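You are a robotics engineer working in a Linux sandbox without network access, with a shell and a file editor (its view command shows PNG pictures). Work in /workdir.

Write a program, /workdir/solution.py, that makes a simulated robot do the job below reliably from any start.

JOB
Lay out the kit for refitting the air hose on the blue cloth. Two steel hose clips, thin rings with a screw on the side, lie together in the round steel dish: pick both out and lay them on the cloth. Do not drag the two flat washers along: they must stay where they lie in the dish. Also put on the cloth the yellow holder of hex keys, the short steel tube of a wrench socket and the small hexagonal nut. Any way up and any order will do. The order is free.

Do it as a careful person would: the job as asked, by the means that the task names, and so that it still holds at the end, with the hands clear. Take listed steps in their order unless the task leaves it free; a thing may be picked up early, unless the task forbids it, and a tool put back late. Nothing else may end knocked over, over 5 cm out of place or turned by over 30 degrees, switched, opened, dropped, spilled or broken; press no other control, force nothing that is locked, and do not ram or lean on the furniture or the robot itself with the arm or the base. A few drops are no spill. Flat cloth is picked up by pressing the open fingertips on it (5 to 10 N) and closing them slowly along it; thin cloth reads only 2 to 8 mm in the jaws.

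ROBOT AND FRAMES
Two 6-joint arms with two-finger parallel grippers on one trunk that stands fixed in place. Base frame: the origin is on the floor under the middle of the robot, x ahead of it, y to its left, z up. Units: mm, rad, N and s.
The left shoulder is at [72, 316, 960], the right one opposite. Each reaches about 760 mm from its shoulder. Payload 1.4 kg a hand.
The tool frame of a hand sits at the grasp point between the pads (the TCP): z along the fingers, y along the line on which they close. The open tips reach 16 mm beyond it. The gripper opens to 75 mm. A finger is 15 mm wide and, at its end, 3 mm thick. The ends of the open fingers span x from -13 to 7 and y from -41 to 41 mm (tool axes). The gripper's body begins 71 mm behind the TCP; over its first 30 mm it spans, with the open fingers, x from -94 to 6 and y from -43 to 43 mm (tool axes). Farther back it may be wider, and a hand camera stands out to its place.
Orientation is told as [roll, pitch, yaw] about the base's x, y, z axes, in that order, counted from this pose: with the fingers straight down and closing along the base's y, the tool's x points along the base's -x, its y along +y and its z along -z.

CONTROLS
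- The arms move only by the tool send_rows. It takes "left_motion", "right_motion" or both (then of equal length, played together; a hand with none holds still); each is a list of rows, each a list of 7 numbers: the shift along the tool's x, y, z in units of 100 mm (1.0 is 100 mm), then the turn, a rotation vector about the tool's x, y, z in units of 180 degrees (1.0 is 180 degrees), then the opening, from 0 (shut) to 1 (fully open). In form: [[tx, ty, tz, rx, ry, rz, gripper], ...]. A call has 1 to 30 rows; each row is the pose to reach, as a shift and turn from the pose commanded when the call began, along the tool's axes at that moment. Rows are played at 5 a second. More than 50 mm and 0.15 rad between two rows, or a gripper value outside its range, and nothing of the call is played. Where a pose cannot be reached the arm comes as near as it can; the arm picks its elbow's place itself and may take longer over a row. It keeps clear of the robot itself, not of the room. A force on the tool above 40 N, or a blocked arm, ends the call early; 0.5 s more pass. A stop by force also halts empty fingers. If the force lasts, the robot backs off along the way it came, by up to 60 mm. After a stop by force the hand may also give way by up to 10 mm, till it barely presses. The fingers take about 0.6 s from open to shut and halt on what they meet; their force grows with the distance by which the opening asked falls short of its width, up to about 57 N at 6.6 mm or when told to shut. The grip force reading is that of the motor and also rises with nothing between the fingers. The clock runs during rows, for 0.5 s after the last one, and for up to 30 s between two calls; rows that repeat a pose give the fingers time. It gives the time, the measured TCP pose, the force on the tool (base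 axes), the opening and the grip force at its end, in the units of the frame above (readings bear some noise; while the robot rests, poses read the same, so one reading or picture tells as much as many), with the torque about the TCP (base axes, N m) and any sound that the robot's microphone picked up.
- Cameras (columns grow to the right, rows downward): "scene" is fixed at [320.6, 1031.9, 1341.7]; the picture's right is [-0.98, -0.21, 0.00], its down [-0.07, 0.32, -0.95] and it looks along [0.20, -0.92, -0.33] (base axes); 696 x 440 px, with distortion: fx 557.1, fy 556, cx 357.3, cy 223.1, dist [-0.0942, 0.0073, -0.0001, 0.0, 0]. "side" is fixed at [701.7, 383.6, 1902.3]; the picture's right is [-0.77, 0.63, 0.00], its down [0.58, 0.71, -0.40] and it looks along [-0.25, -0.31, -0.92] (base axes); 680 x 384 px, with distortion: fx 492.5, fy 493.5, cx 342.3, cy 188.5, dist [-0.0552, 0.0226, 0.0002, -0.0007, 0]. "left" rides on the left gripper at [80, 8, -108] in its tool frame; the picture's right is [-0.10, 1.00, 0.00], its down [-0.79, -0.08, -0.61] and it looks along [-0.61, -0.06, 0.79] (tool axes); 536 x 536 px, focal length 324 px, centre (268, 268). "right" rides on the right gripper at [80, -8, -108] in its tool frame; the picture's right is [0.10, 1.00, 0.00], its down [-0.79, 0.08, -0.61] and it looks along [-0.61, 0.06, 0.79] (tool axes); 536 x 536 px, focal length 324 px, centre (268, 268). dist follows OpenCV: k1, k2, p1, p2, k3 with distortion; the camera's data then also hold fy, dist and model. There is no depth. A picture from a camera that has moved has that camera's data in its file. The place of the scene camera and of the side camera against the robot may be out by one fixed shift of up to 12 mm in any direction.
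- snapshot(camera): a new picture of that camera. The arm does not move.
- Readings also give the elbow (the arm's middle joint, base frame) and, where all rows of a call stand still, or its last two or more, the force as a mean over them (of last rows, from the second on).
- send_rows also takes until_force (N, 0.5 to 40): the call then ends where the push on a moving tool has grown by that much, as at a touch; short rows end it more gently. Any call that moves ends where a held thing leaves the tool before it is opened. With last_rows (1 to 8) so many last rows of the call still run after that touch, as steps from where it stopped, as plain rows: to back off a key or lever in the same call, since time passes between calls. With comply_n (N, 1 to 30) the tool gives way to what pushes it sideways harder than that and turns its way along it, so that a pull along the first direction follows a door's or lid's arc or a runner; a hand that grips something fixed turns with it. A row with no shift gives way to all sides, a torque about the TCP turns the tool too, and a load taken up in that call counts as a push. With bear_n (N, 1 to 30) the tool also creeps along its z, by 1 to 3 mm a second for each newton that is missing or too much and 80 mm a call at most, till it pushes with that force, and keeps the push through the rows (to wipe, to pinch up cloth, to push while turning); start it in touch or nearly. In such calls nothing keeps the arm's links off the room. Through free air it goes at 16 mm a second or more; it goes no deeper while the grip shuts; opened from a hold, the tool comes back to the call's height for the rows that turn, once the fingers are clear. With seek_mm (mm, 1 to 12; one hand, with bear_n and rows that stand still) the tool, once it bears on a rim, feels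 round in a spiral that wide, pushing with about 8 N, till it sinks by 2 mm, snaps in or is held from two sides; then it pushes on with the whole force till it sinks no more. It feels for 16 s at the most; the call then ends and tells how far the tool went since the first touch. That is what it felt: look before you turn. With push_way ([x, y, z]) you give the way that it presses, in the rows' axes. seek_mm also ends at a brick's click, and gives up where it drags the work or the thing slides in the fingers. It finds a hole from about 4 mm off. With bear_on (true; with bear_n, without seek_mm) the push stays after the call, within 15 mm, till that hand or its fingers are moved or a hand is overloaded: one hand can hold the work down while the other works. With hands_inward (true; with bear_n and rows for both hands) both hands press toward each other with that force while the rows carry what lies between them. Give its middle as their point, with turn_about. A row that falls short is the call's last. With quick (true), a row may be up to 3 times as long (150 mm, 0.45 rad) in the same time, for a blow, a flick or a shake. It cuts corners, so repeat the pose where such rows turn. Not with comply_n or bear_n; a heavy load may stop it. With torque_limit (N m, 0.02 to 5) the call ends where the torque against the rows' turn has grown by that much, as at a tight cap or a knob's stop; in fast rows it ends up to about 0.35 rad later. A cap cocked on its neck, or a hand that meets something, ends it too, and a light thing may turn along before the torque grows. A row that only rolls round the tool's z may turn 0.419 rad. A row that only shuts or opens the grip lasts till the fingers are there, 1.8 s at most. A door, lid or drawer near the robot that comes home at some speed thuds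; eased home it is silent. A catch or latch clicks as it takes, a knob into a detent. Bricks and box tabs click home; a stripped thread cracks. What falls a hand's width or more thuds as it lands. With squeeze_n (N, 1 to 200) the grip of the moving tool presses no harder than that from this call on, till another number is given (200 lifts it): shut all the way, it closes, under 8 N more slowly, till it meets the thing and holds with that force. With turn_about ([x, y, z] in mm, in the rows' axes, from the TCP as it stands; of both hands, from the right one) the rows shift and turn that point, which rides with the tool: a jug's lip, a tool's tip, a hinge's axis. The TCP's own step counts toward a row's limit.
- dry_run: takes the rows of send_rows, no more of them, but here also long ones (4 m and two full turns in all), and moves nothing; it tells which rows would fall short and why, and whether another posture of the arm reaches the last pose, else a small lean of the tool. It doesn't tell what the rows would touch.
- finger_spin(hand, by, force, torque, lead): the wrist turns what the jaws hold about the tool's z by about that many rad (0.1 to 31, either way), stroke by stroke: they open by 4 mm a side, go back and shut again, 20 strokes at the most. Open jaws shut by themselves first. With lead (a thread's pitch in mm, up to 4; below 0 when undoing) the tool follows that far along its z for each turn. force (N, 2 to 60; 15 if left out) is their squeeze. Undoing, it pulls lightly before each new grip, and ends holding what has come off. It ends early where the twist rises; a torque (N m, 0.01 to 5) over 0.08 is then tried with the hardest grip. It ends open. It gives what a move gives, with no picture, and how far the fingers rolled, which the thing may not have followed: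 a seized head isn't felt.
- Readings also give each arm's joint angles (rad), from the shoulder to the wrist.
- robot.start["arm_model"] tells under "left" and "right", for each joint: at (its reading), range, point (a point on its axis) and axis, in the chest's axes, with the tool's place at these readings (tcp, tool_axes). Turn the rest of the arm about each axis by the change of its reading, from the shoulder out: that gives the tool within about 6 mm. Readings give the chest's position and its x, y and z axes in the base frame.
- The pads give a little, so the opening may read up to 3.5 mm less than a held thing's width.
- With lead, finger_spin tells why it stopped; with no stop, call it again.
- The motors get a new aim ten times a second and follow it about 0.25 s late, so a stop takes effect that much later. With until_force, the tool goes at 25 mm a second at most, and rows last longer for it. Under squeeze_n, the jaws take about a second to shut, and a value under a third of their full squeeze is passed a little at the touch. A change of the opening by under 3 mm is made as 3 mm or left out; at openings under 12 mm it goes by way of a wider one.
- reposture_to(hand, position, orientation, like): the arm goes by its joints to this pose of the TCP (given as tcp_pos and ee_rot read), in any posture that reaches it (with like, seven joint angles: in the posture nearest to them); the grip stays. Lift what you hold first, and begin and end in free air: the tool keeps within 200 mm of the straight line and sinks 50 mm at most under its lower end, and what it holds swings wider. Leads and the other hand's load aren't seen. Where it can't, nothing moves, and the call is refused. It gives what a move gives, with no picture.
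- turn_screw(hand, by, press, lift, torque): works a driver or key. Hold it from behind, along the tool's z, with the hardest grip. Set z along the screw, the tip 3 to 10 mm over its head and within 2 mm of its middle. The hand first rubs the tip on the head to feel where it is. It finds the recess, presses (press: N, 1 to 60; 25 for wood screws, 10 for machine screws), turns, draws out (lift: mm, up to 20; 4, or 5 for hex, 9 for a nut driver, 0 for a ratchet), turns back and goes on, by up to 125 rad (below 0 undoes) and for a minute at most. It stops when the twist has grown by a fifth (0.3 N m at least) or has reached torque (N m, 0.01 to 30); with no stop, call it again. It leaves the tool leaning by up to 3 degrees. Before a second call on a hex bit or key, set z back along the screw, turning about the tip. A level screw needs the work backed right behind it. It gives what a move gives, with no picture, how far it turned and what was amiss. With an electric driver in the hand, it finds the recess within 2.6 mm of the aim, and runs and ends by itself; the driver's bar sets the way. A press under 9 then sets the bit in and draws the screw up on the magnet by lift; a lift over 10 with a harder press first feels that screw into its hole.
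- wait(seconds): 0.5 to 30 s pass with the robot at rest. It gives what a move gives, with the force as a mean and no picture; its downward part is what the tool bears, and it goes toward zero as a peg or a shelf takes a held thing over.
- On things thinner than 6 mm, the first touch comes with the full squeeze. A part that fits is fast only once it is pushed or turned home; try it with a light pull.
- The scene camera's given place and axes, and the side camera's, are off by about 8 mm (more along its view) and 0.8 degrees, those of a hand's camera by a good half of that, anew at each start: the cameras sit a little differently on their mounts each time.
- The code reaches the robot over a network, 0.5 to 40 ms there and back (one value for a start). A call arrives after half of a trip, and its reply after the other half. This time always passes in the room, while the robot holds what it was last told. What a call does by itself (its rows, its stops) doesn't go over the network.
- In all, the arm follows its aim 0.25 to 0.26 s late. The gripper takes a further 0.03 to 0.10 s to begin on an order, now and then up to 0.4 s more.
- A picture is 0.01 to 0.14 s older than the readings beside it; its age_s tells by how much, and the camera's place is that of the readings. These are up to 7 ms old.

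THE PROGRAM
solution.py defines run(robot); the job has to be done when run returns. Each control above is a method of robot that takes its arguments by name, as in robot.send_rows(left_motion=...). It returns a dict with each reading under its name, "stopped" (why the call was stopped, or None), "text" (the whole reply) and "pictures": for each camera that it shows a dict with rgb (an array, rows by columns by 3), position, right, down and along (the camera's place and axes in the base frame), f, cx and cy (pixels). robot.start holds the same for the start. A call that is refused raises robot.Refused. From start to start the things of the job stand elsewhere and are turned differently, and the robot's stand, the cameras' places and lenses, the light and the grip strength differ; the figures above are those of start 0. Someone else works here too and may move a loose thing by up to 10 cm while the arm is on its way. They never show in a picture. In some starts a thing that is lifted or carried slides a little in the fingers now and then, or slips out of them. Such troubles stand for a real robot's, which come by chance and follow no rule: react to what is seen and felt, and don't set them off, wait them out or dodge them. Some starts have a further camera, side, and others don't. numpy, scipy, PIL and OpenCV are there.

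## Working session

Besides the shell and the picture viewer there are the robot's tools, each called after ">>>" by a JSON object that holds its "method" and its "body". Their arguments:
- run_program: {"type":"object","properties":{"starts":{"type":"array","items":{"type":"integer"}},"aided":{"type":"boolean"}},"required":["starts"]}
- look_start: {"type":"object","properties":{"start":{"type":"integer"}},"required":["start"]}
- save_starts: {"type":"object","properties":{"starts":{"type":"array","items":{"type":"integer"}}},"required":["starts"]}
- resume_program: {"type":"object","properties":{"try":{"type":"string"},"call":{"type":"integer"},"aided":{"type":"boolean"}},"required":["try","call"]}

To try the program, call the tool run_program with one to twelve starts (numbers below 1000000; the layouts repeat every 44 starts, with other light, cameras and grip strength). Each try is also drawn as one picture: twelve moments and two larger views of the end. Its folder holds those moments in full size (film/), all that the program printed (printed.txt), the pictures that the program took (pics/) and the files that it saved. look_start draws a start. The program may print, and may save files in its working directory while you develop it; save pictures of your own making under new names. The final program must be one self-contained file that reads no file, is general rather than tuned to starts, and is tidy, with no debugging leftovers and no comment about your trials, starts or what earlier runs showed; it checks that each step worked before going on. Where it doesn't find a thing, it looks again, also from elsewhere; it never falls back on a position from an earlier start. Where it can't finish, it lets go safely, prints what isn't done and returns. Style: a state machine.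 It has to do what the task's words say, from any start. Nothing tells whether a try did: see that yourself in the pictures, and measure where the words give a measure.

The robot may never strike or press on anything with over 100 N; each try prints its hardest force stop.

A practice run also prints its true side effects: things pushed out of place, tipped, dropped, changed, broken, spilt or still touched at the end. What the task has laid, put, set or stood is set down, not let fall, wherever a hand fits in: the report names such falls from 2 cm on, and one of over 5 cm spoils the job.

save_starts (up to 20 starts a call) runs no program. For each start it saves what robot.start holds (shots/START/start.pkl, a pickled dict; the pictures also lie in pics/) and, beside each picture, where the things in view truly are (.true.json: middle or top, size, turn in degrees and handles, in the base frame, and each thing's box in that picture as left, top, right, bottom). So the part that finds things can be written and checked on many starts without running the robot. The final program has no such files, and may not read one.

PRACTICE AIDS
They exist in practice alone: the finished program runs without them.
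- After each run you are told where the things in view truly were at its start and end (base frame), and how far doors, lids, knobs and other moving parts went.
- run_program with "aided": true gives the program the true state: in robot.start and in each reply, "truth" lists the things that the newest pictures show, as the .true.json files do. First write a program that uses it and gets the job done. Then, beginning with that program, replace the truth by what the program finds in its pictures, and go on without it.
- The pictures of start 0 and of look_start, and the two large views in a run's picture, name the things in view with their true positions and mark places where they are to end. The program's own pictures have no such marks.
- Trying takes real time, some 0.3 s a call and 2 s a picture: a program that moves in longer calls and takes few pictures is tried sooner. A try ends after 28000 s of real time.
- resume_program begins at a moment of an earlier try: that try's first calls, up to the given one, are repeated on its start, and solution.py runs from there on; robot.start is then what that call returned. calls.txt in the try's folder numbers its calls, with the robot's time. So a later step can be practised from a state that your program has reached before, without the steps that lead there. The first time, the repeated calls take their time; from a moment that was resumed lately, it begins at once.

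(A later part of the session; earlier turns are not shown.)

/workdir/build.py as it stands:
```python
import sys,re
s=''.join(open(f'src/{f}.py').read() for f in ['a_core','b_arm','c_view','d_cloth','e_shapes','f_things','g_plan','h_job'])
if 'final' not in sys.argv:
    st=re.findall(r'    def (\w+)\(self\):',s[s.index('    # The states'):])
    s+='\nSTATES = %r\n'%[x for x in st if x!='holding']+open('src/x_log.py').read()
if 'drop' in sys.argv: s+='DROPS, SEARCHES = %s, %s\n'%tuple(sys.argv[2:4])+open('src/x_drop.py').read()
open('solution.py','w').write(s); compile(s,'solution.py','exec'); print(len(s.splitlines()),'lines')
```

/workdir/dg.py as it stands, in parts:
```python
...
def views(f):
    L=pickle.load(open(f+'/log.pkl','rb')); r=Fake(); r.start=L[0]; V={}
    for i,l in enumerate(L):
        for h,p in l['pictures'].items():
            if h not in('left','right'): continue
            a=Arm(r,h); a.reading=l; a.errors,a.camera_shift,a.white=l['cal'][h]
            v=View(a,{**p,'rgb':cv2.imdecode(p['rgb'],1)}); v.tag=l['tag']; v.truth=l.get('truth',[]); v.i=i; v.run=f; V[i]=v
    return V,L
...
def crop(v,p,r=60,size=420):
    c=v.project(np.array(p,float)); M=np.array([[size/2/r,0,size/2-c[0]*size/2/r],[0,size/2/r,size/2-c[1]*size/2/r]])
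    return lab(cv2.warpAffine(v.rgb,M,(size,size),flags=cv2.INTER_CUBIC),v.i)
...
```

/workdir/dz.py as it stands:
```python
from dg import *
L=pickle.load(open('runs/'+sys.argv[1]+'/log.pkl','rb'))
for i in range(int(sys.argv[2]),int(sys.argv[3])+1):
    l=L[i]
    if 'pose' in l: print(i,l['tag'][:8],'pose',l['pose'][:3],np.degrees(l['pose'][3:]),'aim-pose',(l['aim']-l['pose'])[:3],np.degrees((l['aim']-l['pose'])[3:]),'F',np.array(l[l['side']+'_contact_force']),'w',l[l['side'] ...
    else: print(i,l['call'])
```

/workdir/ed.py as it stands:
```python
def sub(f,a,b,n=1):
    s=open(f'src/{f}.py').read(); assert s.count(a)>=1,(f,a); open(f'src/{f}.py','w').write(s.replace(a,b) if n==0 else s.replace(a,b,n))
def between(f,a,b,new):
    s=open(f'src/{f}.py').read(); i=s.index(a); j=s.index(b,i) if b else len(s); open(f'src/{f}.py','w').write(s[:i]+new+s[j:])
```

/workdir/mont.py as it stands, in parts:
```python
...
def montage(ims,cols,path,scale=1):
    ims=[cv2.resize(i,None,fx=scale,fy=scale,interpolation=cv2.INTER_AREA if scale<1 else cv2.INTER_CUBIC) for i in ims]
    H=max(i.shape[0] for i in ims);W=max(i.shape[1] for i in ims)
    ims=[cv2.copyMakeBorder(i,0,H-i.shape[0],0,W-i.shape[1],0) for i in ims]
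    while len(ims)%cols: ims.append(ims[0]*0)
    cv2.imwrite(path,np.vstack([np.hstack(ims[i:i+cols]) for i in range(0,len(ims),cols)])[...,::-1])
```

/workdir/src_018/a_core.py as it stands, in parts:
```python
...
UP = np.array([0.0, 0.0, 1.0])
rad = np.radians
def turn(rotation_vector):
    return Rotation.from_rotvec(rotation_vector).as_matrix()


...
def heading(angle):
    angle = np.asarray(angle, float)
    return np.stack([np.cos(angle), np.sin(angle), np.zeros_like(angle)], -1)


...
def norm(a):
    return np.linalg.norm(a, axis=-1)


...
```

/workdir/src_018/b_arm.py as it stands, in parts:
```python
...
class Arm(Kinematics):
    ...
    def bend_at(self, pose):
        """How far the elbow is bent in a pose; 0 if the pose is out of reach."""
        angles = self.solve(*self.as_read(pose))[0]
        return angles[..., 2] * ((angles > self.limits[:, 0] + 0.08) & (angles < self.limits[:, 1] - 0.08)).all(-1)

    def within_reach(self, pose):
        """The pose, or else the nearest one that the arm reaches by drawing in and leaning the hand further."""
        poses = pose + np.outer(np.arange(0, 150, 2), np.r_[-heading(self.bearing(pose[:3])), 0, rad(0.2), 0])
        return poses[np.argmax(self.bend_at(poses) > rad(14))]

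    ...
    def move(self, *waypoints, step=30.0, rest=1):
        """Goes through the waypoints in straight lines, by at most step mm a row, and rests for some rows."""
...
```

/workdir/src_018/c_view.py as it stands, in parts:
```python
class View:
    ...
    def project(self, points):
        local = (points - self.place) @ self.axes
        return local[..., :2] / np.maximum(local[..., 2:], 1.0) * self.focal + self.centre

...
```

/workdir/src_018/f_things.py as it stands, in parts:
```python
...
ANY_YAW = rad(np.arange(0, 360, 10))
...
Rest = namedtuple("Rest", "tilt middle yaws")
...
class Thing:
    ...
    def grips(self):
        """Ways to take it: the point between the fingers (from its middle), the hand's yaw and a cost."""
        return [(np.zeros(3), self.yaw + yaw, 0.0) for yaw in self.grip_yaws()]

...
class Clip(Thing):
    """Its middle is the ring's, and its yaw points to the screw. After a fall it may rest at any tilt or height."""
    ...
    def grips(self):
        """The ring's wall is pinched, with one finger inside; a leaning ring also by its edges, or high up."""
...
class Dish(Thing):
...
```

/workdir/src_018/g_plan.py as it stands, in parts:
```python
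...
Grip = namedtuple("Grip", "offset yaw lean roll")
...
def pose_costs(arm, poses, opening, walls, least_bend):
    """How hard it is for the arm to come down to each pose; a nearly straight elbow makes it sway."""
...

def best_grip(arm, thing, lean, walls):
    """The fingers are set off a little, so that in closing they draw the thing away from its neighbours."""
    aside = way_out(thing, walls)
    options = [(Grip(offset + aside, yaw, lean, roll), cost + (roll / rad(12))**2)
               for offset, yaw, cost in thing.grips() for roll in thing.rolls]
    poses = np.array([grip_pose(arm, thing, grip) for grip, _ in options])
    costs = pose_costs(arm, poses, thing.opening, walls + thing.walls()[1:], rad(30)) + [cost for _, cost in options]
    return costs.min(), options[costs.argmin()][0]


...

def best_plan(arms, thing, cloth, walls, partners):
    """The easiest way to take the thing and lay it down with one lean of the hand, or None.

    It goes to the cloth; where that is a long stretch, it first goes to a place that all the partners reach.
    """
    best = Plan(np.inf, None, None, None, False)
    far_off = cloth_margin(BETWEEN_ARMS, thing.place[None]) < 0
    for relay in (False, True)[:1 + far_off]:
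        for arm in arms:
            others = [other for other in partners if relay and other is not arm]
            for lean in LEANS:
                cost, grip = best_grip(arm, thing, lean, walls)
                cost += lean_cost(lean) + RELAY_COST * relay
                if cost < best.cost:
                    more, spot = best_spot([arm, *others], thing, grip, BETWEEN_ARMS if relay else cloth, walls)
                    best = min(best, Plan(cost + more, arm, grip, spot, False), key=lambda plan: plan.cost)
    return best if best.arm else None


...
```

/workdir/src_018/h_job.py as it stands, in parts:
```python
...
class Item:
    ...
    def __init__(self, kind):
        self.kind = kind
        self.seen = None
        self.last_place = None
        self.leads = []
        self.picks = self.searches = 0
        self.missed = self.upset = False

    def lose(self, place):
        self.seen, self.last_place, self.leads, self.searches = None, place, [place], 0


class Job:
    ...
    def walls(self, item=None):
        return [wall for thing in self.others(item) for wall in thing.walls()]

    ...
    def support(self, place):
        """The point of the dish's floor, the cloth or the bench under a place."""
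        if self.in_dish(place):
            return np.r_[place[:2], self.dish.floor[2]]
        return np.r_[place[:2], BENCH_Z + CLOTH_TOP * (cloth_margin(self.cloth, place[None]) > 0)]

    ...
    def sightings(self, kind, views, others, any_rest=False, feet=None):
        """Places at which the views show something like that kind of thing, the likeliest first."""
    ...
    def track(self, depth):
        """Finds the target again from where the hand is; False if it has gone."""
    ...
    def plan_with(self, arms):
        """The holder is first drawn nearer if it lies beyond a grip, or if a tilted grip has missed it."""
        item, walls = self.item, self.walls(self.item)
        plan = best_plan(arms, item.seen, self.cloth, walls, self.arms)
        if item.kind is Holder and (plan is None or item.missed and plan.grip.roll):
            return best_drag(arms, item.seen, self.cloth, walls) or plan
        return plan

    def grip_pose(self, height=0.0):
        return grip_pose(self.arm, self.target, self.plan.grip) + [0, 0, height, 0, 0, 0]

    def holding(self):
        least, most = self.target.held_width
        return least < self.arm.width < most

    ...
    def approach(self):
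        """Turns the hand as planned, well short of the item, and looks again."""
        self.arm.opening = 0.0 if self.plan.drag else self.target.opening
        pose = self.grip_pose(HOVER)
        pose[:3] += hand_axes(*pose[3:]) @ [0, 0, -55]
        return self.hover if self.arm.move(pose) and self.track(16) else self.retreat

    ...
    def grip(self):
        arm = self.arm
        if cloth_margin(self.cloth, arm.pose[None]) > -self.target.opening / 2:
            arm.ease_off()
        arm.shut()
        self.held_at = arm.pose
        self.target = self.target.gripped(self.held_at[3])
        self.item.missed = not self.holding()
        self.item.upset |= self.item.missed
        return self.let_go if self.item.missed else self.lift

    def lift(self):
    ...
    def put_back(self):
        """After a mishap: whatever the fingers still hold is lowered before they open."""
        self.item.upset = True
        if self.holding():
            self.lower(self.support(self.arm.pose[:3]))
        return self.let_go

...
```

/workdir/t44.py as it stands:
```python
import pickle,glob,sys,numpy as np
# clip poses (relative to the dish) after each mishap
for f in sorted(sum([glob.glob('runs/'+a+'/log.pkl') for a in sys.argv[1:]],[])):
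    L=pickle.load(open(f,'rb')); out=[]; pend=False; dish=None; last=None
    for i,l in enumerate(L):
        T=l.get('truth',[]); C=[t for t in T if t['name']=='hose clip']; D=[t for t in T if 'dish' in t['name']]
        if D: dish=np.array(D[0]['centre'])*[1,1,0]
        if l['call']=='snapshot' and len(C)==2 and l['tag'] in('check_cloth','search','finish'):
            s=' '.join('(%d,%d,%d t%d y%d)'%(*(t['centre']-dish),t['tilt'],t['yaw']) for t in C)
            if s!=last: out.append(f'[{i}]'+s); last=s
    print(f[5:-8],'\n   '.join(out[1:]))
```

```bash
cd /workdir && python3 - <<'E'
from ed import *
sub('b_arm','def within_reach(self, pose):','def within_reach(self, pose, least_bend=rad(14)):')
sub('b_arm','self.bend_at(poses) > rad(14))]','self.bend_at(poses) > least_bend)]')
sub('h_job','return self.hover if self.arm.move(pose) and self.track(16) else self.retreat','return self.hover if self.arm.move(self.arm.within_reach(pose, rad(28))) and self.track(16) else self.retreat')
sub('g_plan','def best_grip(arm, thing, lean, walls):','def best_grip(arm, thing, lean, walls, failed_yaws):')
sub('g_plan','cost + (roll / rad(12))**2)\n','cost + (roll / rad(12))**2 + 1.5 * sum(np.cos(yaw - np.array(failed_yaws)) > 0.95))\n')
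sub('g_plan','''    options = [(Grip(offset + aside, yaw, lean, roll), cost + (roll / rad(12))**2 + 1.5 * sum(np.cos(yaw - np.array(failed_yaws)) > 0.95))
               for offset, yaw, cost in thing.grips() for roll in thing.rolls]
    poses = np.array([grip_pose(arm, thing, grip) for grip, _ in options])
    costs = pose_costs(arm, poses, thing.opening, walls + thing.walls()[1:], rad(30)) + [cost for _, cost in options]
''','''    options = [(Grip(offset + aside, yaw, lean, roll), cost + (roll / rad(12))**2)
               for offset, yaw, cost in thing.grips() for roll in thing.rolls]
    poses = np.array([grip_pose(arm, thing, grip) for grip, _ in options])
    costs = pose_costs(arm, poses, thing.opening, walls + thing.walls()[1:], rad(30)) + [cost for _, cost in options]
    costs += 1.5 * (np.cos(poses[:, 3:4] - failed_yaws) > 0.95).sum(1)
''')
sub('g_plan','def best_plan(arms, thing, cloth, walls, partners):','def best_plan(arms, thing, cloth, walls, partners, failed_yaws):')
sub('g_plan','best_grip(arm, thing, lean, walls)\n','best_grip(arm, thing, lean, walls, failed_yaws)\n')
sub('h_job','best_plan(arms, item.seen, self.cloth, walls, self.arms)','best_plan(arms, item.seen, self.cloth, walls, self.arms, item.failed_yaws)')
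sub('h_job','        self.leads = []\n','        self.leads, self.failed_yaws = [], []\n')
sub('h_job','''        self.item.upset |= self.item.missed
        return self.let_go if self.item.missed else self.lift
''','''        return self.put_back if self.item.missed else self.lift
''')
sub('h_job','''        self.item.upset = True
        if self.holding():''','''        self.item.upset = True
        self.item.failed_yaws += [self.plan.grip.yaw] * self.item.missed
        if self.holding():''')
sub('h_job','''        self.item.upset = True
        self.item.lose(self.support(self.target.place))''','''        self.item.upset = True
        self.item.failed_yaws.append(self.plan.grip.yaw)
        self.item.lose(self.support(self.target.place))''')
E
python3 build.py; grep -n "def put_back" -A8 src/h_job.py
```

```text
1533 lines
387:    def put_back(self):
388-        """After a mishap: whatever the fingers still hold is lowered before they open."""
389-        self.item.upset = True
390-        self.item.failed_yaws += [self.plan.grip.yaw] * self.item.missed
391-        if self.holding():
392-            self.lower(self.support(self.arm.pose[:3]))
393-        return self.let_go
394-
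395-    def let_go(self):
```

>>> {"method": "run_program", "body": {"starts": [28,31,34,38,40,41,42,43], "aided": true}}

```text
start 28: the program ran to its end; ended at 332 s after 286 calls; force stops 0; side effects: none; picture: runs/020_start28/film.png
truly, at the start (base frame, mm): hose clip middle [550.0, -20.0, 900.0], turned -90.0 degrees; shop cloth middle [600.0, -200.0, 881.0], its own corners [[491.0, -112.0, 881.0], [513.0, -309.0, 881.0], [710.0, -289.0, 883.0], [689.0, -90.0, 881.0]], 100% lying open; hose clip middle [550.0, 22.0, 900.0], turned -90.0 degrees; nut middle [368.0, -102.0, 884.0], turned 172.0 degrees; socket middle [347.0, -161.0, 894.0], turned 15.0 degrees; hex key set middle [489.0, -472.0, 894.0], turned -56.0 degrees; washer middle [590.0, 0.0, 895.0], turned -90.0 degrees; washer middle [510.0, -10.0, 895.0], turned -90.0 degrees; steel parts dish middle [550.0, 0.0, 901.0], turned -90.0 degrees; data key middle [681.0, 300.0, 907.0], slid to -0.0 (shut 0.0, open 2.0); erase key middle [711.0, 283.0, 907.0], slid to -0.0 (shut 0.0, open 2.0); read key middle [711.0, 317.0, 907.0], slid to -0.0 (shut 0.0, open 2.0); fault code reader middle [723.0, 300.0, 891.0], turned -90.0 degrees
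truly, at the end (base frame, mm): hose clip middle [556.0, -156.0, 887.0], turned -58.0 degrees; shop cloth middle [600.0, -200.0, 881.0], its own corners [[491.0, -111.0, 881.0], [512.0, -309.0, 881.0], [710.0, -289.0, 883.0], [689.0, -90.0, 881.0]], 100% lying open; hose clip middle [620.0, -175.0, 887.0], turned -115.0 degrees; nut middle [527.0, -195.0, 885.0], turned 148.0 degrees; socket middle [518.0, -130.0, 895.0], turned -31.0 degrees; hex key set middle [580.0, -252.0, 895.0], turned 4.0 degrees; washer middle [590.0, 0.0, 895.0], turned -90.0 degrees; washer middle [510.0, -10.0, 895.0], turned -90.0 degrees; cross-head screwdriver middle [642.0, -568.0, 893.0], turned -82.0 degrees
truly, parts that move: data key slides from 0 (shut) to 2 (open) mm: -0 at the start, -0 to -0 on the way, -0 at the end; erase key slides from 0 (shut) to 2 (open) mm: -0 at the start, -0 to -0 on the way, -0 at the end; read key slides from 0 (shut) to 2 (open) mm: -0 at the start, -0 to -0 on the way, -0 at the end

start 31: the program ran to its end; ended at 625 s after 470 calls; force stops 0; side effects: none; picture: runs/020_start31/film.png
truly, at the start (base frame, mm): hose clip middle [550.0, -20.0, 900.0], turned -90.0 degrees; shop cloth middle [600.0, -200.0, 881.0], its own corners [[491.0, -112.0, 881.0], [513.0, -309.0, 881.0], [710.0, -289.0, 883.0], [689.0, -90.0, 881.0]], 100% lying open; hose clip middle [550.0, 22.0, 900.0], turned -90.0 degrees; nut middle [397.0, 42.0, 884.0], turned 124.0 degrees; socket middle [476.0, -225.0, 894.0], turned 35.0 degrees; hex key set middle [502.0, -433.0, 894.0], turned 95.0 degrees; washer middle [590.0, 0.0, 895.0], turned -90.0 degrees; washer middle [510.0, -10.0, 895.0], turned -90.0 degrees; steel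 parts dish middle [550.0, 0.0, 901.0], turned -90.0 degrees; fault code reader middle [723.0, 300.0, 891.0], turned -90.0 degrees
truly, at the end (base frame, mm): hose clip middle [564.0, -155.0, 887.0], turned -67.0 degrees; shop cloth middle [600.0, -200.0, 881.0], its own corners [[492.0, -111.0, 881.0], [512.0, -308.0, 881.0], [710.0, -289.0, 883.0], [689.0, -91.0, 881.0]], 100% lying open; hose clip middle [614.0, -190.0, 905.0], turned -1.0 degrees; nut middle [521.0, -131.0, 885.0], turned 36.0 degrees; socket middle [522.0, -199.0, 895.0], turned 37.0 degrees; hex key set middle [590.0, -250.0, 895.0], turned -176.0 degrees; washer middle [590.0, 0.0, 895.0], turned -90.0 degrees; washer middle [510.0, -10.0, 895.0], turned -90.0 degrees; cross-head screwdriver middle [642.0, -568.0, 893.0], turned -82.0 degrees
truly, parts that move: read key slides from 0 (shut) to 2 (open) mm: -0 at the start, -0 to -0 on the way, -0 at the end; data key slides from 0 (shut) to 2 (open) mm: -0 at the start, -0 to -0 on the way, -0 at the end; erase key slides from 0 (shut) to 2 (open) mm: -0 at the start, -0 to -0 on the way, -0 at the end

start 34: the program ran to its end; ended at 393 s after 335 calls; force stops 0; side effects: none; picture: runs/020_start34/film.png
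truly, at the start (base frame, mm): hose clip middle [550.0, 280.0, 900.0], turned -90.0 degrees; shop cloth middle [600.0, 100.0, 881.0], its own corners [[491.0, 188.0, 881.0], [513.0, -9.0, 881.0], [710.0, 11.0, 883.0], [689.0, 210.0, 881.0]], 100% lying open; hose clip middle [550.0, 322.0, 900.0], turned -90.0 degrees; nut middle [428.0, 182.0, 884.0], turned -112.0 degrees; socket middle [430.0, 223.0, 894.0], turned -36.0 degrees; hex key set middle [460.0, -177.0, 894.0], turned -2.0 degrees; washer middle [590.0, 300.0, 895.0], turned -90.0 degrees; washer middle [510.0, 290.0, 895.0], turned -90.0 degrees; cross-head screwdriver middle [642.0, -268.0, 893.0], turned -82.0 degrees; lid middle [530.0, -220.0, 537.0], turned -80.0 degrees; steel parts dish middle [550.0, 300.0, 901.0], turned -90.0 degrees; torch middle [720.0, -280.0, 902.0], turned -78.0 degrees; data key middle [681.0, 600.0, 907.0], slid to -0.0 (shut 0.0, open 2.0)
truly, at the end (base frame, mm): hose clip middle [544.0, 140.0, 887.0], turned -122.0 degrees; shop cloth middle [604.0, 96.0, 881.0], its own corners [[492.0, 180.0, 881.0], [520.0, -16.0, 881.0], [716.0, 11.0, 883.0], [689.0, 208.0, 881.0]], 100% lying open; hose clip middle [618.0, 146.0, 887.0], turned -140.0 degrees; nut middle [646.0, 103.0, 885.0], turned -94.0 degrees; socket middle [537.0, 16.0, 895.0], turned 10.0 degrees; hex key set middle [588.0, 59.0, 895.0], turned -24.0 degrees; washer middle [590.0, 300.0, 895.0], turned -90.0 degrees; washer middle [510.0, 290.0, 895.0], turned -90.0 degrees; steel parts dish middle [550.0, 300.0, 901.0], turned -90.0 degrees; cross-head screwdriver middle [642.0, -268.0, 893.0], turned -82.0 degrees
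truly, parts that move: data key slides from 0 (shut) to 2 (open) mm: -0 at the start, -0 to -0 on the way, -0 at the end; erase key slides from 0 (shut) to 2 (open) mm: -0 at the start, -0 to -0 on the way, -0 at the end; read key slides from 0 (shut) to 2 (open) mm: -0 at the start, -0 to -0 on the way, -0 at the end

start 38: the program ran to its end; ended at 331 s after 273 calls; force stops 0; side effects: none; picture: runs/020_start38/film.png
truly, at the start (base frame, mm): hose clip middle [550.0, -70.0, 900.0], turned -90.0 degrees; shop cloth middle [600.0, -250.0, 881.0], its own corners [[491.0, -162.0, 881.0], [513.0, -359.0, 881.0], [710.0, -339.0, 883.0], [689.0, -140.0, 881.0]], 100% lying open; hose clip middle [550.0, -28.0, 900.0], turned -90.0 degrees; nut middle [358.0, 69.0, 884.0], turned -45.0 degrees; socket middle [364.0, -261.0, 894.0], turned -81.0 degrees; hex key set middle [599.0, -422.0, 894.0], turned 163.0 degrees; washer middle [590.0, -50.0, 895.0], turned -90.0 degrees; washer middle [510.0, -60.0, 895.0], turned -90.0 degrees; steel parts dish middle [550.0, -50.0, 901.0], turned -90.0 degrees; data key middle [681.0, 250.0, 907.0], slid to -0.0 (shut 0.0, open 2.0); erase key middle [711.0, 233.0, 907.0], slid to -0.0 (shut 0.0, open 2.0); read key middle [711.0, 267.0, 907.0], slid to -0.0 (shut 0.0, open 2.0); fault code reader middle [723.0, 250.0, 891.0], turned -90.0 degrees
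truly, at the end (base frame, mm): hose clip middle [553.0, -204.0, 887.0], turned -72.0 degrees; shop cloth middle [601.0, -251.0, 881.0], its own corners [[492.0, -162.0, 881.0], [513.0, -360.0, 881.0], [710.0, -339.0, 883.0], [690.0, -141.0, 881.0]], 100% lying open; hose clip middle [620.0, -219.0, 887.0], turned -99.0 degrees; nut middle [535.0, -333.0, 885.0], turned -81.0 degrees; socket middle [534.0, -261.0, 895.0], turned -146.0 degrees; hex key set middle [596.0, -300.0, 895.0], turned -179.0 degrees; washer middle [590.0, -50.0, 895.0], turned -90.0 degrees; washer middle [510.0, -60.0, 895.0], turned -90.0 degrees; cross-head screwdriver middle [642.0, -618.0, 893.0], turned -82.0 degrees
truly, parts that move: data key slides from 0 (shut) to 2 (open) mm: -0 at the start, -0 to -0 on the way, -0 at the end; erase key slides from 0 (shut) to 2 (open) mm: -0 at the start, -0 to -0 on the way, -0 at the end; read key slides from 0 (shut) to 2 (open) mm: -0 at the start, -0 to -0 on the way, -0 at the end

start 40: the program ran to its end; ended at 321 s after 276 calls; force stops 0; side effects: none; picture: runs/020_start40/film.png
truly, at the start (base frame, mm): hose clip middle [550.0, -120.0, 900.0], turned -90.0 degrees; shop cloth middle [600.0, -300.0, 881.0], its own corners [[491.0, -212.0, 881.0], [513.0, -409.0, 881.0], [710.0, -389.0, 883.0], [689.0, -190.0, 881.0]], 100% lying open; hose clip middle [550.0, -78.0, 900.0], turned -90.0 degrees; nut middle [408.0, 20.0, 884.0], turned -40.0 degrees; socket middle [428.0, -149.0, 894.0], turned -112.0 degrees; hex key set middle [512.0, -541.0, 894.0], turned -173.0 degrees; washer middle [590.0, -100.0, 895.0], turned -90.0 degrees; washer middle [510.0, -110.0, 895.0], turned -90.0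 degrees; steel parts dish middle [550.0, -100.0, 901.0], turned -90.0 degrees; data key middle [681.0, 200.0, 907.0], slid to -0.0 (shut 0.0, open 2.0); read key middle [711.0, 217.0, 907.0], slid to -0.0 (shut 0.0, open 2.0); erase key middle [711.0, 183.0, 907.0], slid to -0.0 (shut 0.0, open 2.0); fault code reader middle [723.0, 200.0, 891.0], turned -90.0 degrees
truly, at the end (base frame, mm): hose clip middle [578.0, -257.0, 887.0], turned -99.0 degrees; shop cloth middle [603.0, -301.0, 881.0], its own corners [[496.0, -213.0, 881.0], [514.0, -408.0, 881.0], [711.0, -389.0, 883.0], [694.0, -193.0, 881.0]], 100% lying open; hose clip middle [642.0, -245.0, 887.0], turned -109.0 degrees; nut middle [550.0, -373.0, 885.0], turned -8.0 degrees; socket middle [524.0, -239.0, 895.0], turned -110.0 degrees; hex key set middle [582.0, -321.0, 895.0], turned 179.0 degrees; washer middle [590.0, -100.0, 895.0], turned -90.0 degrees; washer middle [510.0, -110.0, 895.0], turned -90.0 degrees
truly, parts that move: data key slides from 0 (shut) to 2 (open) mm: -0 at the start, -0 to -0 on the way, -0 at the end; read key slides from 0 (shut) to 2 (open) mm: -0 at the start, -0 to -0 on the way, -0 at the end; erase key slides from 0 (shut) to 2 (open) mm: -0 at the start, -0 to -0 on the way, -0 at the end

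start 41: the program ran to its end; ended at 342 s after 282 calls; force stops 0; side effects: none; picture: runs/020_start41/film.png
truly, at the start (base frame, mm): hose clip middle [550.0, -20.0, 900.0], turned -90.0 degrees; shop cloth middle [600.0, -200.0, 881.0], its own corners [[491.0, -112.0, 881.0], [513.0, -309.0, 881.0], [710.0, -289.0, 883.0], [689.0, -90.0, 881.0]], 100% lying open; hose clip middle [550.0, 22.0, 900.0], turned -90.0 degrees; nut middle [411.0, 46.0, 884.0], turned -52.0 degrees; socket middle [410.0, -4.0, 894.0], turned -84.0 degrees; hex key set middle [623.0, -350.0, 894.0], turned -171.0 degrees; washer middle [590.0, 0.0, 895.0], turned -90.0 degrees; washer middle [510.0, -10.0, 895.0], turned -90.0 degrees; steel parts dish middle [550.0, 0.0, 901.0], turned -90.0 degrees; data key middle [681.0, 300.0, 907.0], slid to -0.0 (shut 0.0, open 2.0); erase key middle [711.0, 283.0, 907.0], slid to -0.0 (shut 0.0, open 2.0); read key middle [711.0, 317.0, 907.0], slid to -0.0 (shut 0.0, open 2.0); fault code reader middle [723.0, 300.0, 891.0], turned -90.0 degrees
truly, at the end (base frame, mm): hose clip middle [551.0, -153.0, 887.0], turned -69.0 degrees; shop cloth middle [600.0, -200.0, 881.0], its own corners [[491.0, -112.0, 881.0], [513.0, -309.0, 881.0], [710.0, -289.0, 883.0], [689.0, -90.0, 881.0]], 100% lying open; hose clip middle [625.0, -157.0, 887.0], turned -95.0 degrees; nut middle [538.0, -276.0, 885.0], turned -118.0 degrees; socket middle [537.0, -217.0, 895.0], turned -127.0 degrees; hex key set middle [614.0, -249.0, 895.0], turned -175.0 degrees; washer middle [590.0, 0.0, 895.0], turned -90.0 degrees; washer middle [510.0, -10.0, 895.0], turned -90.0 degrees; cross-head screwdriver middle [642.0, -568.0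, 893.0], turned -82.0 degrees
truly, parts that move: data key slides from 0 (shut) to 2 (open) mm: -0 at the start, -0 to -0 on the way, -0 at the end; erase key slides from 0 (shut) to 2 (open) mm: -0 at the start, -0 to -0 on the way, -0 at the end; read key slides from 0 (shut) to 2 (open) mm: -0 at the start, -0 to -0 on the way, -0 at the end

start 42: the program ran to its end; ended at 335 s after 283 calls; force stops 0; side effects: none; picture: runs/020_start42/film.png
truly, at the start (base frame, mm): hose clip middle [550.0, -70.0, 900.0], turned -90.0 degrees; shop cloth middle [600.0, -250.0, 881.0], its own corners [[491.0, -162.0, 881.0], [513.0, -359.0, 881.0], [710.0, -339.0, 883.0], [689.0, -140.0, 881.0]], 100% lying open; hose clip middle [550.0, -28.0, 900.0], turned -90.0 degrees; nut middle [387.0, -133.0, 884.0], turned 153.0 degrees; socket middle [345.0, -89.0, 894.0], turned -74.0 degrees; hex key set middle [469.0, -466.0, 894.0], turned -176.0 degrees; washer middle [590.0, -50.0, 895.0], turned -90.0 degrees; washer middle [510.0, -60.0, 895.0], turned -90.0 degrees; steel parts dish middle [550.0, -50.0, 901.0], turned -90.0 degrees; data key middle [681.0, 250.0, 907.0], slid to -0.0 (shut 0.0, open 2.0); erase key middle [711.0, 233.0, 907.0], slid to -0.0 (shut 0.0, open 2.0); read key middle [711.0, 267.0, 907.0], slid to -0.0 (shut 0.0, open 2.0); fault code reader middle [723.0, 250.0, 891.0], turned -90.0 degrees
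truly, at the end (base frame, mm): hose clip middle [554.0, -207.0, 887.0], turned -75.0 degrees; shop cloth middle [603.0, -251.0, 881.0], its own corners [[492.0, -165.0, 881.0], [518.0, -362.0, 881.0], [714.0, -337.0, 883.0], [689.0, -139.0, 881.0]], 100% lying open; hose clip middle [622.0, -217.0, 887.0], turned -102.0 degrees; nut middle [520.0, -185.0, 885.0], turned 90.0 degrees; socket middle [536.0, -262.0, 895.0], turned -178.0 degrees; hex key set middle [587.0, -303.0, 895.0], turned -180.0 degrees; washer middle [590.0, -50.0, 895.0], turned -90.0 degrees; washer middle [510.0, -60.0, 895.0], turned -90.0 degrees
truly, parts that move: data key slides from 0 (shut) to 2 (open) mm: -0 at the start, -0 to -0 on the way, -0 at the end; erase key slides from 0 (shut) to 2 (open) mm: -0 at the start, -0 to -0 on the way, -0 at the end; read key slides from 0 (shut) to 2 (open) mm: -0 at the start, -0 to -0 on the way, -0 at the end

start 43: the program ran to its end; ended at 337 s after 293 calls; force stops 0; side effects: none; picture: runs/020_start43/film.png
truly, at the start (base frame, mm): hose clip middle [550.0, -20.0, 900.0], turned -90.0 degrees; shop cloth middle [600.0, -200.0, 881.0], its own corners [[491.0, -112.0, 881.0], [513.0, -309.0, 881.0], [710.0, -289.0, 883.0], [689.0, -90.0, 881.0]], 100% lying open; hose clip middle [550.0, 22.0, 900.0], turned -90.0 degrees; nut middle [354.0, -104.0, 884.0], turned -109.0 degrees; socket middle [380.0, -265.0, 894.0], turned 37.0 degrees; hex key set middle [539.0, -408.0, 894.0], turned 149.0 degrees; washer middle [590.0, 0.0, 895.0], turned -90.0 degrees; washer middle [510.0, -10.0, 895.0], turned -90.0 degrees; steel parts dish middle [550.0, 0.0, 901.0], turned -90.0 degrees; data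 key middle [681.0, 300.0, 907.0], slid to -0.0 (shut 0.0, open 2.0); erase key middle [711.0, 283.0, 907.0], slid to -0.0 (shut 0.0, open 2.0); read key middle [711.0, 317.0, 907.0], slid to -0.0 (shut 0.0, open 2.0); fault code reader middle [723.0, 300.0, 891.0], turned -90.0 degrees
truly, at the end (base frame, mm): hose clip middle [551.0, -155.0, 887.0], turned -72.0 degrees; shop cloth middle [601.0, -200.0, 881.0], its own corners [[492.0, -112.0, 881.0], [513.0, -309.0, 881.0], [710.0, -288.0, 883.0], [689.0, -90.0, 881.0]], 100% lying open; hose clip middle [611.0, -178.0, 887.0], turned -112.0 degrees; nut middle [518.0, -130.0, 885.0], turned -144.0 degrees; socket middle [534.0, -211.0, 895.0], turned -24.0 degrees; hex key set middle [581.0, -253.0, 895.0], turned -176.0 degrees; washer middle [590.0, 0.0, 895.0], turned -90.0 degrees; washer middle [510.0, -10.0, 895.0], turned -90.0 degrees; cross-head screwdriver middle [642.0, -568.0, 893.0], turned -82.0 degrees
truly, parts that move: data key slides from 0 (shut) to 2 (open) mm: -0 at the start, -0 to -0 on the way, -0 at the end; erase key slides from 0 (shut) to 2 (open) mm: -0 at the start, -0 to -0 on the way, -0 at the end; read key slides from 0 (shut) to 2 (open) mm: -0 at the start, -0 to -0 on the way, -0 at the end
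```

```bash
cd /workdir; python3 tr.py '020_*' | cut -c1-400; cat runs/020_*/printed.txt; python3 t44.py '020_start31'
```

```text
020_start28 FIND_CLOTH[4] c(603,-204) FIND_DISH[38] 
  Holder/r[51] p2.6 d f2 w35.9 f2 c(603,-202) 
  Clip/r[97] p9.2 d f-1 w0.8 f1 c(603,-202) 
  Clip/r[143] p7.9 d f-1 w2.3 f2 c(604,-204) 
  Socket/r[187] p5.0 d f1 w17.2 f1 c(604,-204) 
  Nut/r[233] p4.7 d f-2 w15.2 f0 c(604,-205) 
  fin[282] t=319.9
020_start31 FIND_CLOTH[4] c(603,-203) FIND_DISH[38] 
  Holder/r[53] rec-Ho.00[55] rec-Ho.00[57] 
  Holder/r[61] p5.0 d f3 w36.5 STOP: the held thing left the too[82] PUT_BACK[82] c(604,-201) 
  Holder/r[89] p4.9 d f3 w36.6 f-0 c(604,-202) 
  Clip/r[130] p9.4 d f-1 w3.2 f6 c(604,-204) 
  Clip/r[172] p8.8 d f-2 w2.2 STOP: the held thing left the too[198] PUT_BACK[198] c(605,-203) rec-Cl.04[205] LEAN.34t61[211] LEAN.28t49[219] LEAN.29t59[229] rec-Cl.01[232] LEAN.14t70[238] rec-Cl.07[266] LEAN.18t36[272] LEAN.31t34[278] rec-Cl.17[281] LEAN.58t0[287] LEAN.57t86[287] 
  Clip/r[287] rec-Cl.17[289] LEAN.60t0[295] LEAN.57t92[295] p13.1 d f1 w10.7 f1 c(605,-203) rec-Cl.10[336] LEAN.48t90[342] LEAN.32t93[342] 
  Socket/r[346] p2.1 d f4 w18.2 f0 rec-Cl.07[391] c(605,-204) rec-Cl.08[393] LEAN.48t90[399] LEAN.31t93[399] 
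  Nut/r[405] p5.4 d f-4 w15.1 f1 rec-Cl.08[452] c(605,-203) rec-Cl.08[454] LEAN.48t88[460] LEAN.28t91[460] 
  fin[466] t=612.5
020_start34 FIND_CLOTH[4] c(602,99) FIND_DISH[38] 
  Holder/l[52] p10.0 d f4 w35.3 f-3 c(606,98) 
  Clip/l[95] p4.3 d f-0 w2.8 f1 c(605,95) 
  Clip/l[140] p6.8 d f-1 w1.9 f2 c(606,96) 
  Socket/l[188] p7.0 d f-0 w17.5 f2 c(607,96) 
  Nut/l[234] p10.6RELAY d f-3 w15.1 f2 c(607,96) 
  Nut/l[282] p11.5 d f-3 w15.1 f1 c(606,95) 
  fin[332] t=387.7
020_start38 FIND_CLOTH[4] c(594,-255) FIND_DISH[38] 
  Holder/r[53] p1.7 d f2 w35.7 f5 c(596,-255) 
  Clip/r[91] p5.3 d f-1 w2.8 f3 c(596,-258) 
  Clip/r[129] p4.8 d f-1 w3.4 f1 c(597,-257) 
  Socket/r[172] p2.7 d f-0 w18.3 f0 c(596,-258) 
  Nut/r[217] p6.6 d f-3 w15.1 f0 c(596,-256) 
  fin[270] t=323.5
020_start40 FIND_CLOTH[4] c(602,-300) FIND_DISH[33] 
  Holder/r[47] p2.2 d f2 w35.7 f1 c(604,-299) 
  Clip/r[91] p5.0 d f5 w1.0 f5 c(606,-301) 
  Clip/r[126] p7.8 d f-1 w3.1 f2 c(608,-302) 
  Socket/r[178] p2.4 d f-2 w16.1 f1 c(609,-302) 
  Nut/r[226] p4.3 d f-3 w15.0 f1 c(608,-300) 
  fin[273] t=313.8
020_start41 FIND_CLOTH[4] c(600,-202) FIND_DISH[38] 
  Holder/r[53] p2.9 d f1 w35.6 f2 c(600,-202) 
  Clip/r[94] p8.5 d f-0 w3.1 f6 c(600,-204) 
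  Clip/r[131] p7.3 d f-1 w2.2 f-0 c(600,-204) 
  Socket/r[176] p1.8 d f-1 w16.1 f-0 c(600,-204) 
  Nut/r[228] p3.9 d f-4 w15.2 f-0 c(600,-202) 
  fin[278] t=330.5
020_start42 FIND_CLOTH[4] c(602,-254) FIND_DISH[38] 
  Holder/r[51] p1.9 d f1 w35.6 f1 c(604,-254) 
  Clip/r[97] p5.9 d f-1 w2.8 f-0 c(605,-256) 
  Clip/r[142] p5.5 d f-1 w3.2 f5 c(605,-256) 
  Socket/r[186] p4.9 d f-2 w16.0 f0 c(605,-256) 
  Nut/r[235] p6.2 d f-3 w15.1 f0 c(605,-255) 
  fin[280] t=328.7
020_start43 FIND_CLOTH[4] c(610,-200) FIND_DISH[38] 
  Holder/r[51] p2.1 d f2 w35.6 f1 c(610,-200) 
  Clip/r[99] p9.4 d f-1 w3.4 f-1 c(612,-201) 
  Clip/r[147] p8.6 d f-1 w2.5 f4 c(611,-201) 
  Socket/r[191] p5.3 d f-1 w18.3 f-0 c(611,-201) 
  Nut/r[240] p9.3 d f-2 w15.2 f-0 c(611,-200) 
  fin[289] t=324.7
020_start31 [170](13,-154,887 t0 y-66) (0,22,900 t0 y-90)
   [203](13,-156,887 t0 y-67) (9,-117,906 t92 y88)
   [334](14,-155,887 t0 y-67) (64,-190,905 t92 y-1)
```

```bash
cd /workdir && awk -F'[][]' '$2>=196 && $2<=296' runs/020_start31/trace.txt | grep -v "== choose" | cut -c1-230; python3 dz.py 020_start31 196 200; python3 - <<'E'
from dg import *
V,L=views('runs/020_start31'); ims=[]
for i in (203,205,207,209,211,213,221,223):
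    if i in V: ims.append(crop(V[i],[561,-120,905],90,360))
montage(ims,4,'mine/m.png',1)
E
```

```text
[196]    width 2.2 pose [565.3   6.2 900.2  19.9  42.    0.5] stopped None
[196] == lift Clip right t=242.9
[197]    width 2.2 pose [563.2   8.1 925.9  20.1  41.6   0.4] stopped None
[197] == carry Clip right t=244.6
[198]    STOP stopped in row 15 (right hand): the held thing left the tool; the commanded pose is now the measured one
[198]    width 0.0 pose [ 615.9 -120.5  945.6    4.5   41.     0.2] stopped stopped in row 15 (right hand): the held thing left the tool; the commanded pose is now the measured one
[198] == put_back Clip right t=248.6
[198] == let_go Clip right t=248.6
[201] == check_cloth Clip right t=253.4
[203]    recognise True Holder s0.50 [ 596.9 -254.1  882. ] y3
[203]    recognise True Clip s0.57 [ 571.3 -156.2  882. ] y200
[203]    cloth [ 604.8 -202.7    0.1] [29, 30, -34, -172]
[203] == search Clip right t=254.9
[205]    recognise False Clip s0.04 [ 589.8 -108.5  882. ] y0
[211]    leaning s0.34 [ 572.8 -123.8  907. ] tilt 61 y 144
[211] == search Clip right t=264.7
[213]    sightings 
[213] == search Clip right t=268.8
[215]    sightings Washer s0.25 [589.8  -0.6 899.1] y0
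[215]    dish True Dish s0.52 [552.7  -0.2 885.1] y0
[217]    sightings Washer s0.36 [594.7  -1.4 897. ] y0; Washer s0.36 [514.8  -9.3 897. ] y0
[217]    dish True Dish s0.43 [554.1   1.8 883. ] y0
[219]    sightings Washer s0.63 [512.7  -9.6 900.1] y0; Washer s0.37 [590.6  -1.2 900.1] y0
[219]    dish True Dish s0.56 [552.7   0.5 886.1] y0
[219]    leaning s0.28 [538.3 -49.1 918.3] tilt 49 y 149
[219] == search Clip right t=277.3
[223]    sightings Clip s0.31 [569.8 156.5 880. ] y0
[223] == search Clip right t=285.7
[225]    sightings Washer s0.22 [556.4  48.  898.8] y0
[225]    dish True Dish s0.50 [552.3  -0.1 884.8] y0
[227]    sightings Washer s0.72 [514.7 -10.6 897. ] y0; Washer s0.52 [594.5  -1.5 897. ] y0
[227]    dish True Dish s0.48 [553.5   1.2 883. ] y0
[229]    sightings Washer s0.53 [513.1  -9.7 899.5] y0; Washer s0.37 [591.4  -0.7 899.5] y0
[229]    dish True Dish s0.56 [552.8   0.3 885.5] y0
[229]    leaning s0.29 [537.7 -49.2 921.1] tilt 59 y 153
[229] == search Clip right t=295.1
[232]    recognise False Clip s0.01 [573.4 144.6 880. ] y0
[238]    leaning s0.14 [563.9 111.4 898.1] tilt 70 y -100
[238] == search Clip left t=314.3
[263]    sightings Clip s0.46 [500.1 -30.3 899.5] y0; Clip s0.35 [293.8 513.9 880. ] y0; Clip s0.35 [ 595.1 -120.2  882. ] y0; Clip s0.30 [492.6 682.5 880. ] y0
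[263] == search Clip right t=348.0
[266]    recognise False Clip s0.07 [291.4 497.7 880. ] y0
[272]    leaning s0.18 [293.1 496.5 898.6] tilt 36 y -2
[272] == search Clip left t=361.5
[274]    sightings Washer s0.71 [512.7  -7.  893.1] y0; Washer s0.64 [592.2   1.1 893.1] y0; Washer s0.23 [534.8  43.1 893.1] y0
[274]    dish True Dish s0.53 [551.7   3.3 879.1] y0
[276]    sightings Washer s0.25 [589.4  -1.7 892. ] y0
[276]    dish True Dish s0.38 [550.6  -0.7 878. ] y0
[278]    sightings Washer s0.67 [593.6   1.6 891.9] y0; Washer s0.46 [514.   -7.9 891.9] y0; Washer s0.25 [510.9 -25.7 891.9] y0
[278]    dish True Dish s0.61 [553.5   2.1 877.9] y0
[278]    leaning s0.31 [501.4  -1.8 907.5] tilt 34 y 53
[278] == search Clip left t=374.7
[281]    recognise False Clip s0.17 [ 574.8 -114.1  882. ] y0
[287]    leaning s0.58 [ 571.1 -154.4  888. ] tilt 0 y 0
[287]    leaning s0.57 [ 560.9 -117.7  913.3] tilt 86 y 175
[287] == prepare Clip right t=394.0
[289]    recognise False Clip s0.17 [ 539.9 -128.8  882. ] y0
[295]    leaning s0.60 [ 571.4 -154.4  887.2] tilt 0 y 0
[295]    leaning s0.57 [ 562.9 -117.7  911.4] tilt 92 y -3
[295]    plan 13.1  out [-1.2  2.2  0. ] grip [-0.8  1.1  0. ] [71.9 35.   0. ] spot [ 613.8 -191.8  882.    -4.    35.     0. ]
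[295] == approach Clip right t=409.8
196 grip pose [565.3   6.2 900.2] [19.9 42.   0.5] aim-pose [-0.5 -2.9 -5.7] [ 0.1 -1.  -0.5] F [-1.9  0.5  0.6] w 2.2 
197 lift pose [563.2   8.1 925.9] [20.1 41.6  0.4] aim-pose [1.4 2.  2.2] [-0.3  0.3  0.1] F [-3.2 -2.9 -2.2] w 2.2 
198 carry pose [ 615.9 -120.5  945.6] [ 4.5 41.   0.2] aim-pose [0. 0. 0.] [0. 0. 0.] F [-0.4  0.4 -0.5] w 0.0 stopped in row 15 (right hand): the held thing left the tool; the commanded pose is now the measured one
199 let_go pose [ 615.8 -120.3  945.6] [ 4.5 41.   0.2] aim-pose [ 0.1 -0.2  0. ] [0. 0. 0.] F [0.1 0.2 0.6] w 17.0 
200 let_go pose [ 615.1 -120.8  986.7] [ 4.5 41.6  0.3] aim-pose [ 0.8  0.5 -5.1] [-0.  -0.6 -0.1] F [-7.6 -3.1 -3.1] w 17.0 
```

View /workdir/mine/m.png

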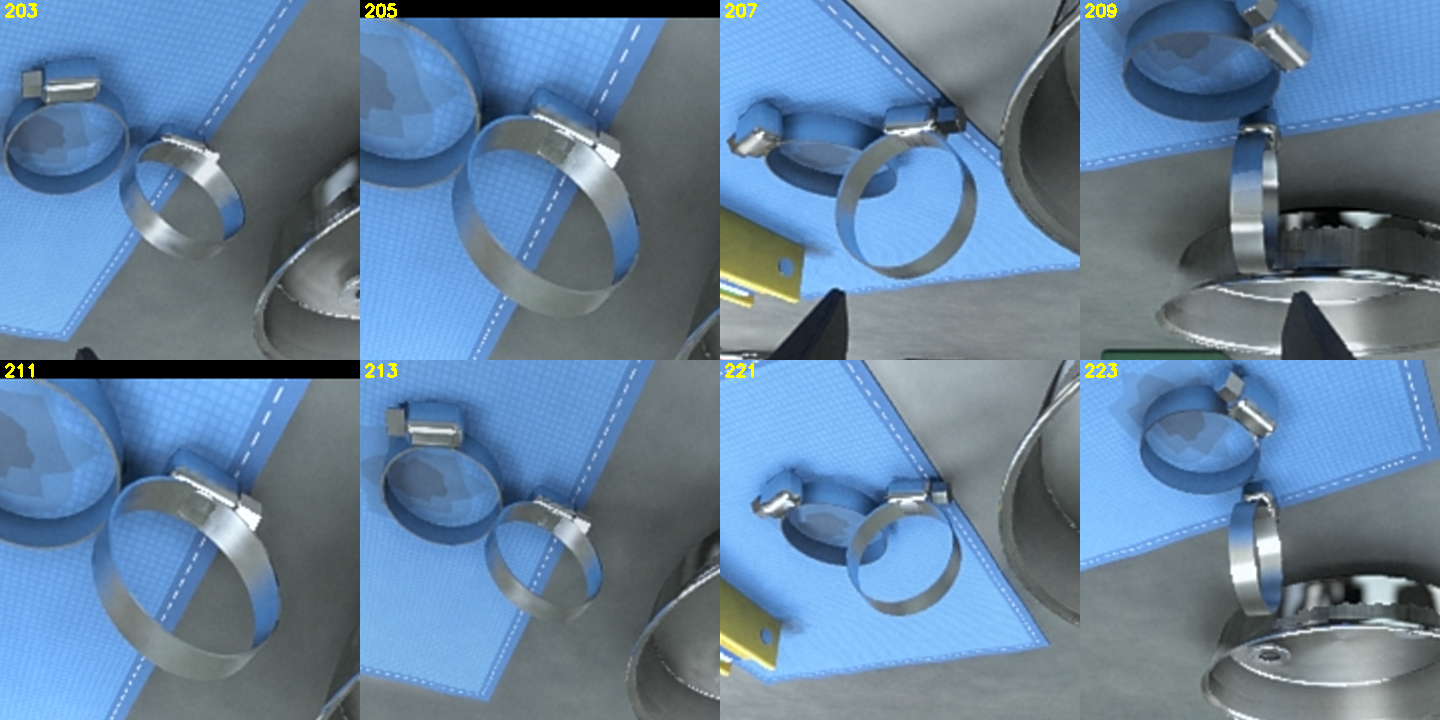

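```bash
cd /workdir && cat > t54.py <<'E'
from dg import *
import time
Clip.rests=(Clip.rests[0],*(Rest(turn(heading(a)*np.pi/2),28.0,(0.0,)) for a in ANY_YAW[:18:2]))
class J(Job):
    def __init__(s): pass
for f in sorted(sum([glob.glob('runs/'+a) for a in sys.argv[1:]],[])):
    if not os.path.exists(f+'/log.pkl'): continue
    V,L=views(f); n=0
    for i,v in V.items():
        C=[t for t in v.truth if t['name']=='hose clip' and 25<t['tilt']<155]; D=[t for t in v.truth if 'dish' in t['name']]
        if not C or not D or v.tag not in('search','check_cloth'): continue
        c=np.array(C[0]['centre']); d=np.array(D[0]['centre']); p=v.project(c)
        if norm((c-d)[:2])<65 or norm(c-v.place)<250 or not(30<p[0]<500 and 25<p[1]<230): continue
        n+=1
        if n>5: break
        j=J(); j.arms=[v.arm]; j.dish=Dish(1,L[i]['target'][3]+UP*21,0,Dish.rests[0]); j.cloth=np.array([*(d[:2]+[50,-200]),0.11])
        K={'nut':Nut,'socket':Socket,'hose clip':Clip,'hex key set':Holder}
        others=[j.dish]+[K[t['name']](1,t['centre'],rad(t['yaw']),K[t['name']].rests[0]) for t in v.truth if t['name'] in K and t is not C[0]]
        t0=time.time(); S=j.sightings(Clip,[v],others,True)
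        print(f[5:],i,'tilt',C[0]['tilt'],'d%.0f'%norm(c-v.place),'%.1fs'%(time.time()-t0),[(round(float(s.score),2),int(norm((s.place-c)[:2])),s.upright) for s in S[:4]])
E
python3 t54.py 020_start31 '017_*' '016_*'
```

```text
020_start31 203 tilt 92 d250 1.7s [(0.2, 54, False), (0.2, 82, False)]
020_start31 213 tilt 92 d251 2.0s [(0.22, 104, True)]
020_start31 215 tilt 92 d301 1.7s [(0.48, 9, False), (0.24, 150, True), (0.29, 89, False), (0.21, 50, False)]
020_start31 221 tilt 92 d267 2.1s [(0.36, 4, False), (0.25, 108, True)]
020_start31 223 tilt 92 d275 1.7s [(0.35, 70, False), (0.31, 273, True), (0.26, 115, False), (0.24, 169, False)]
```

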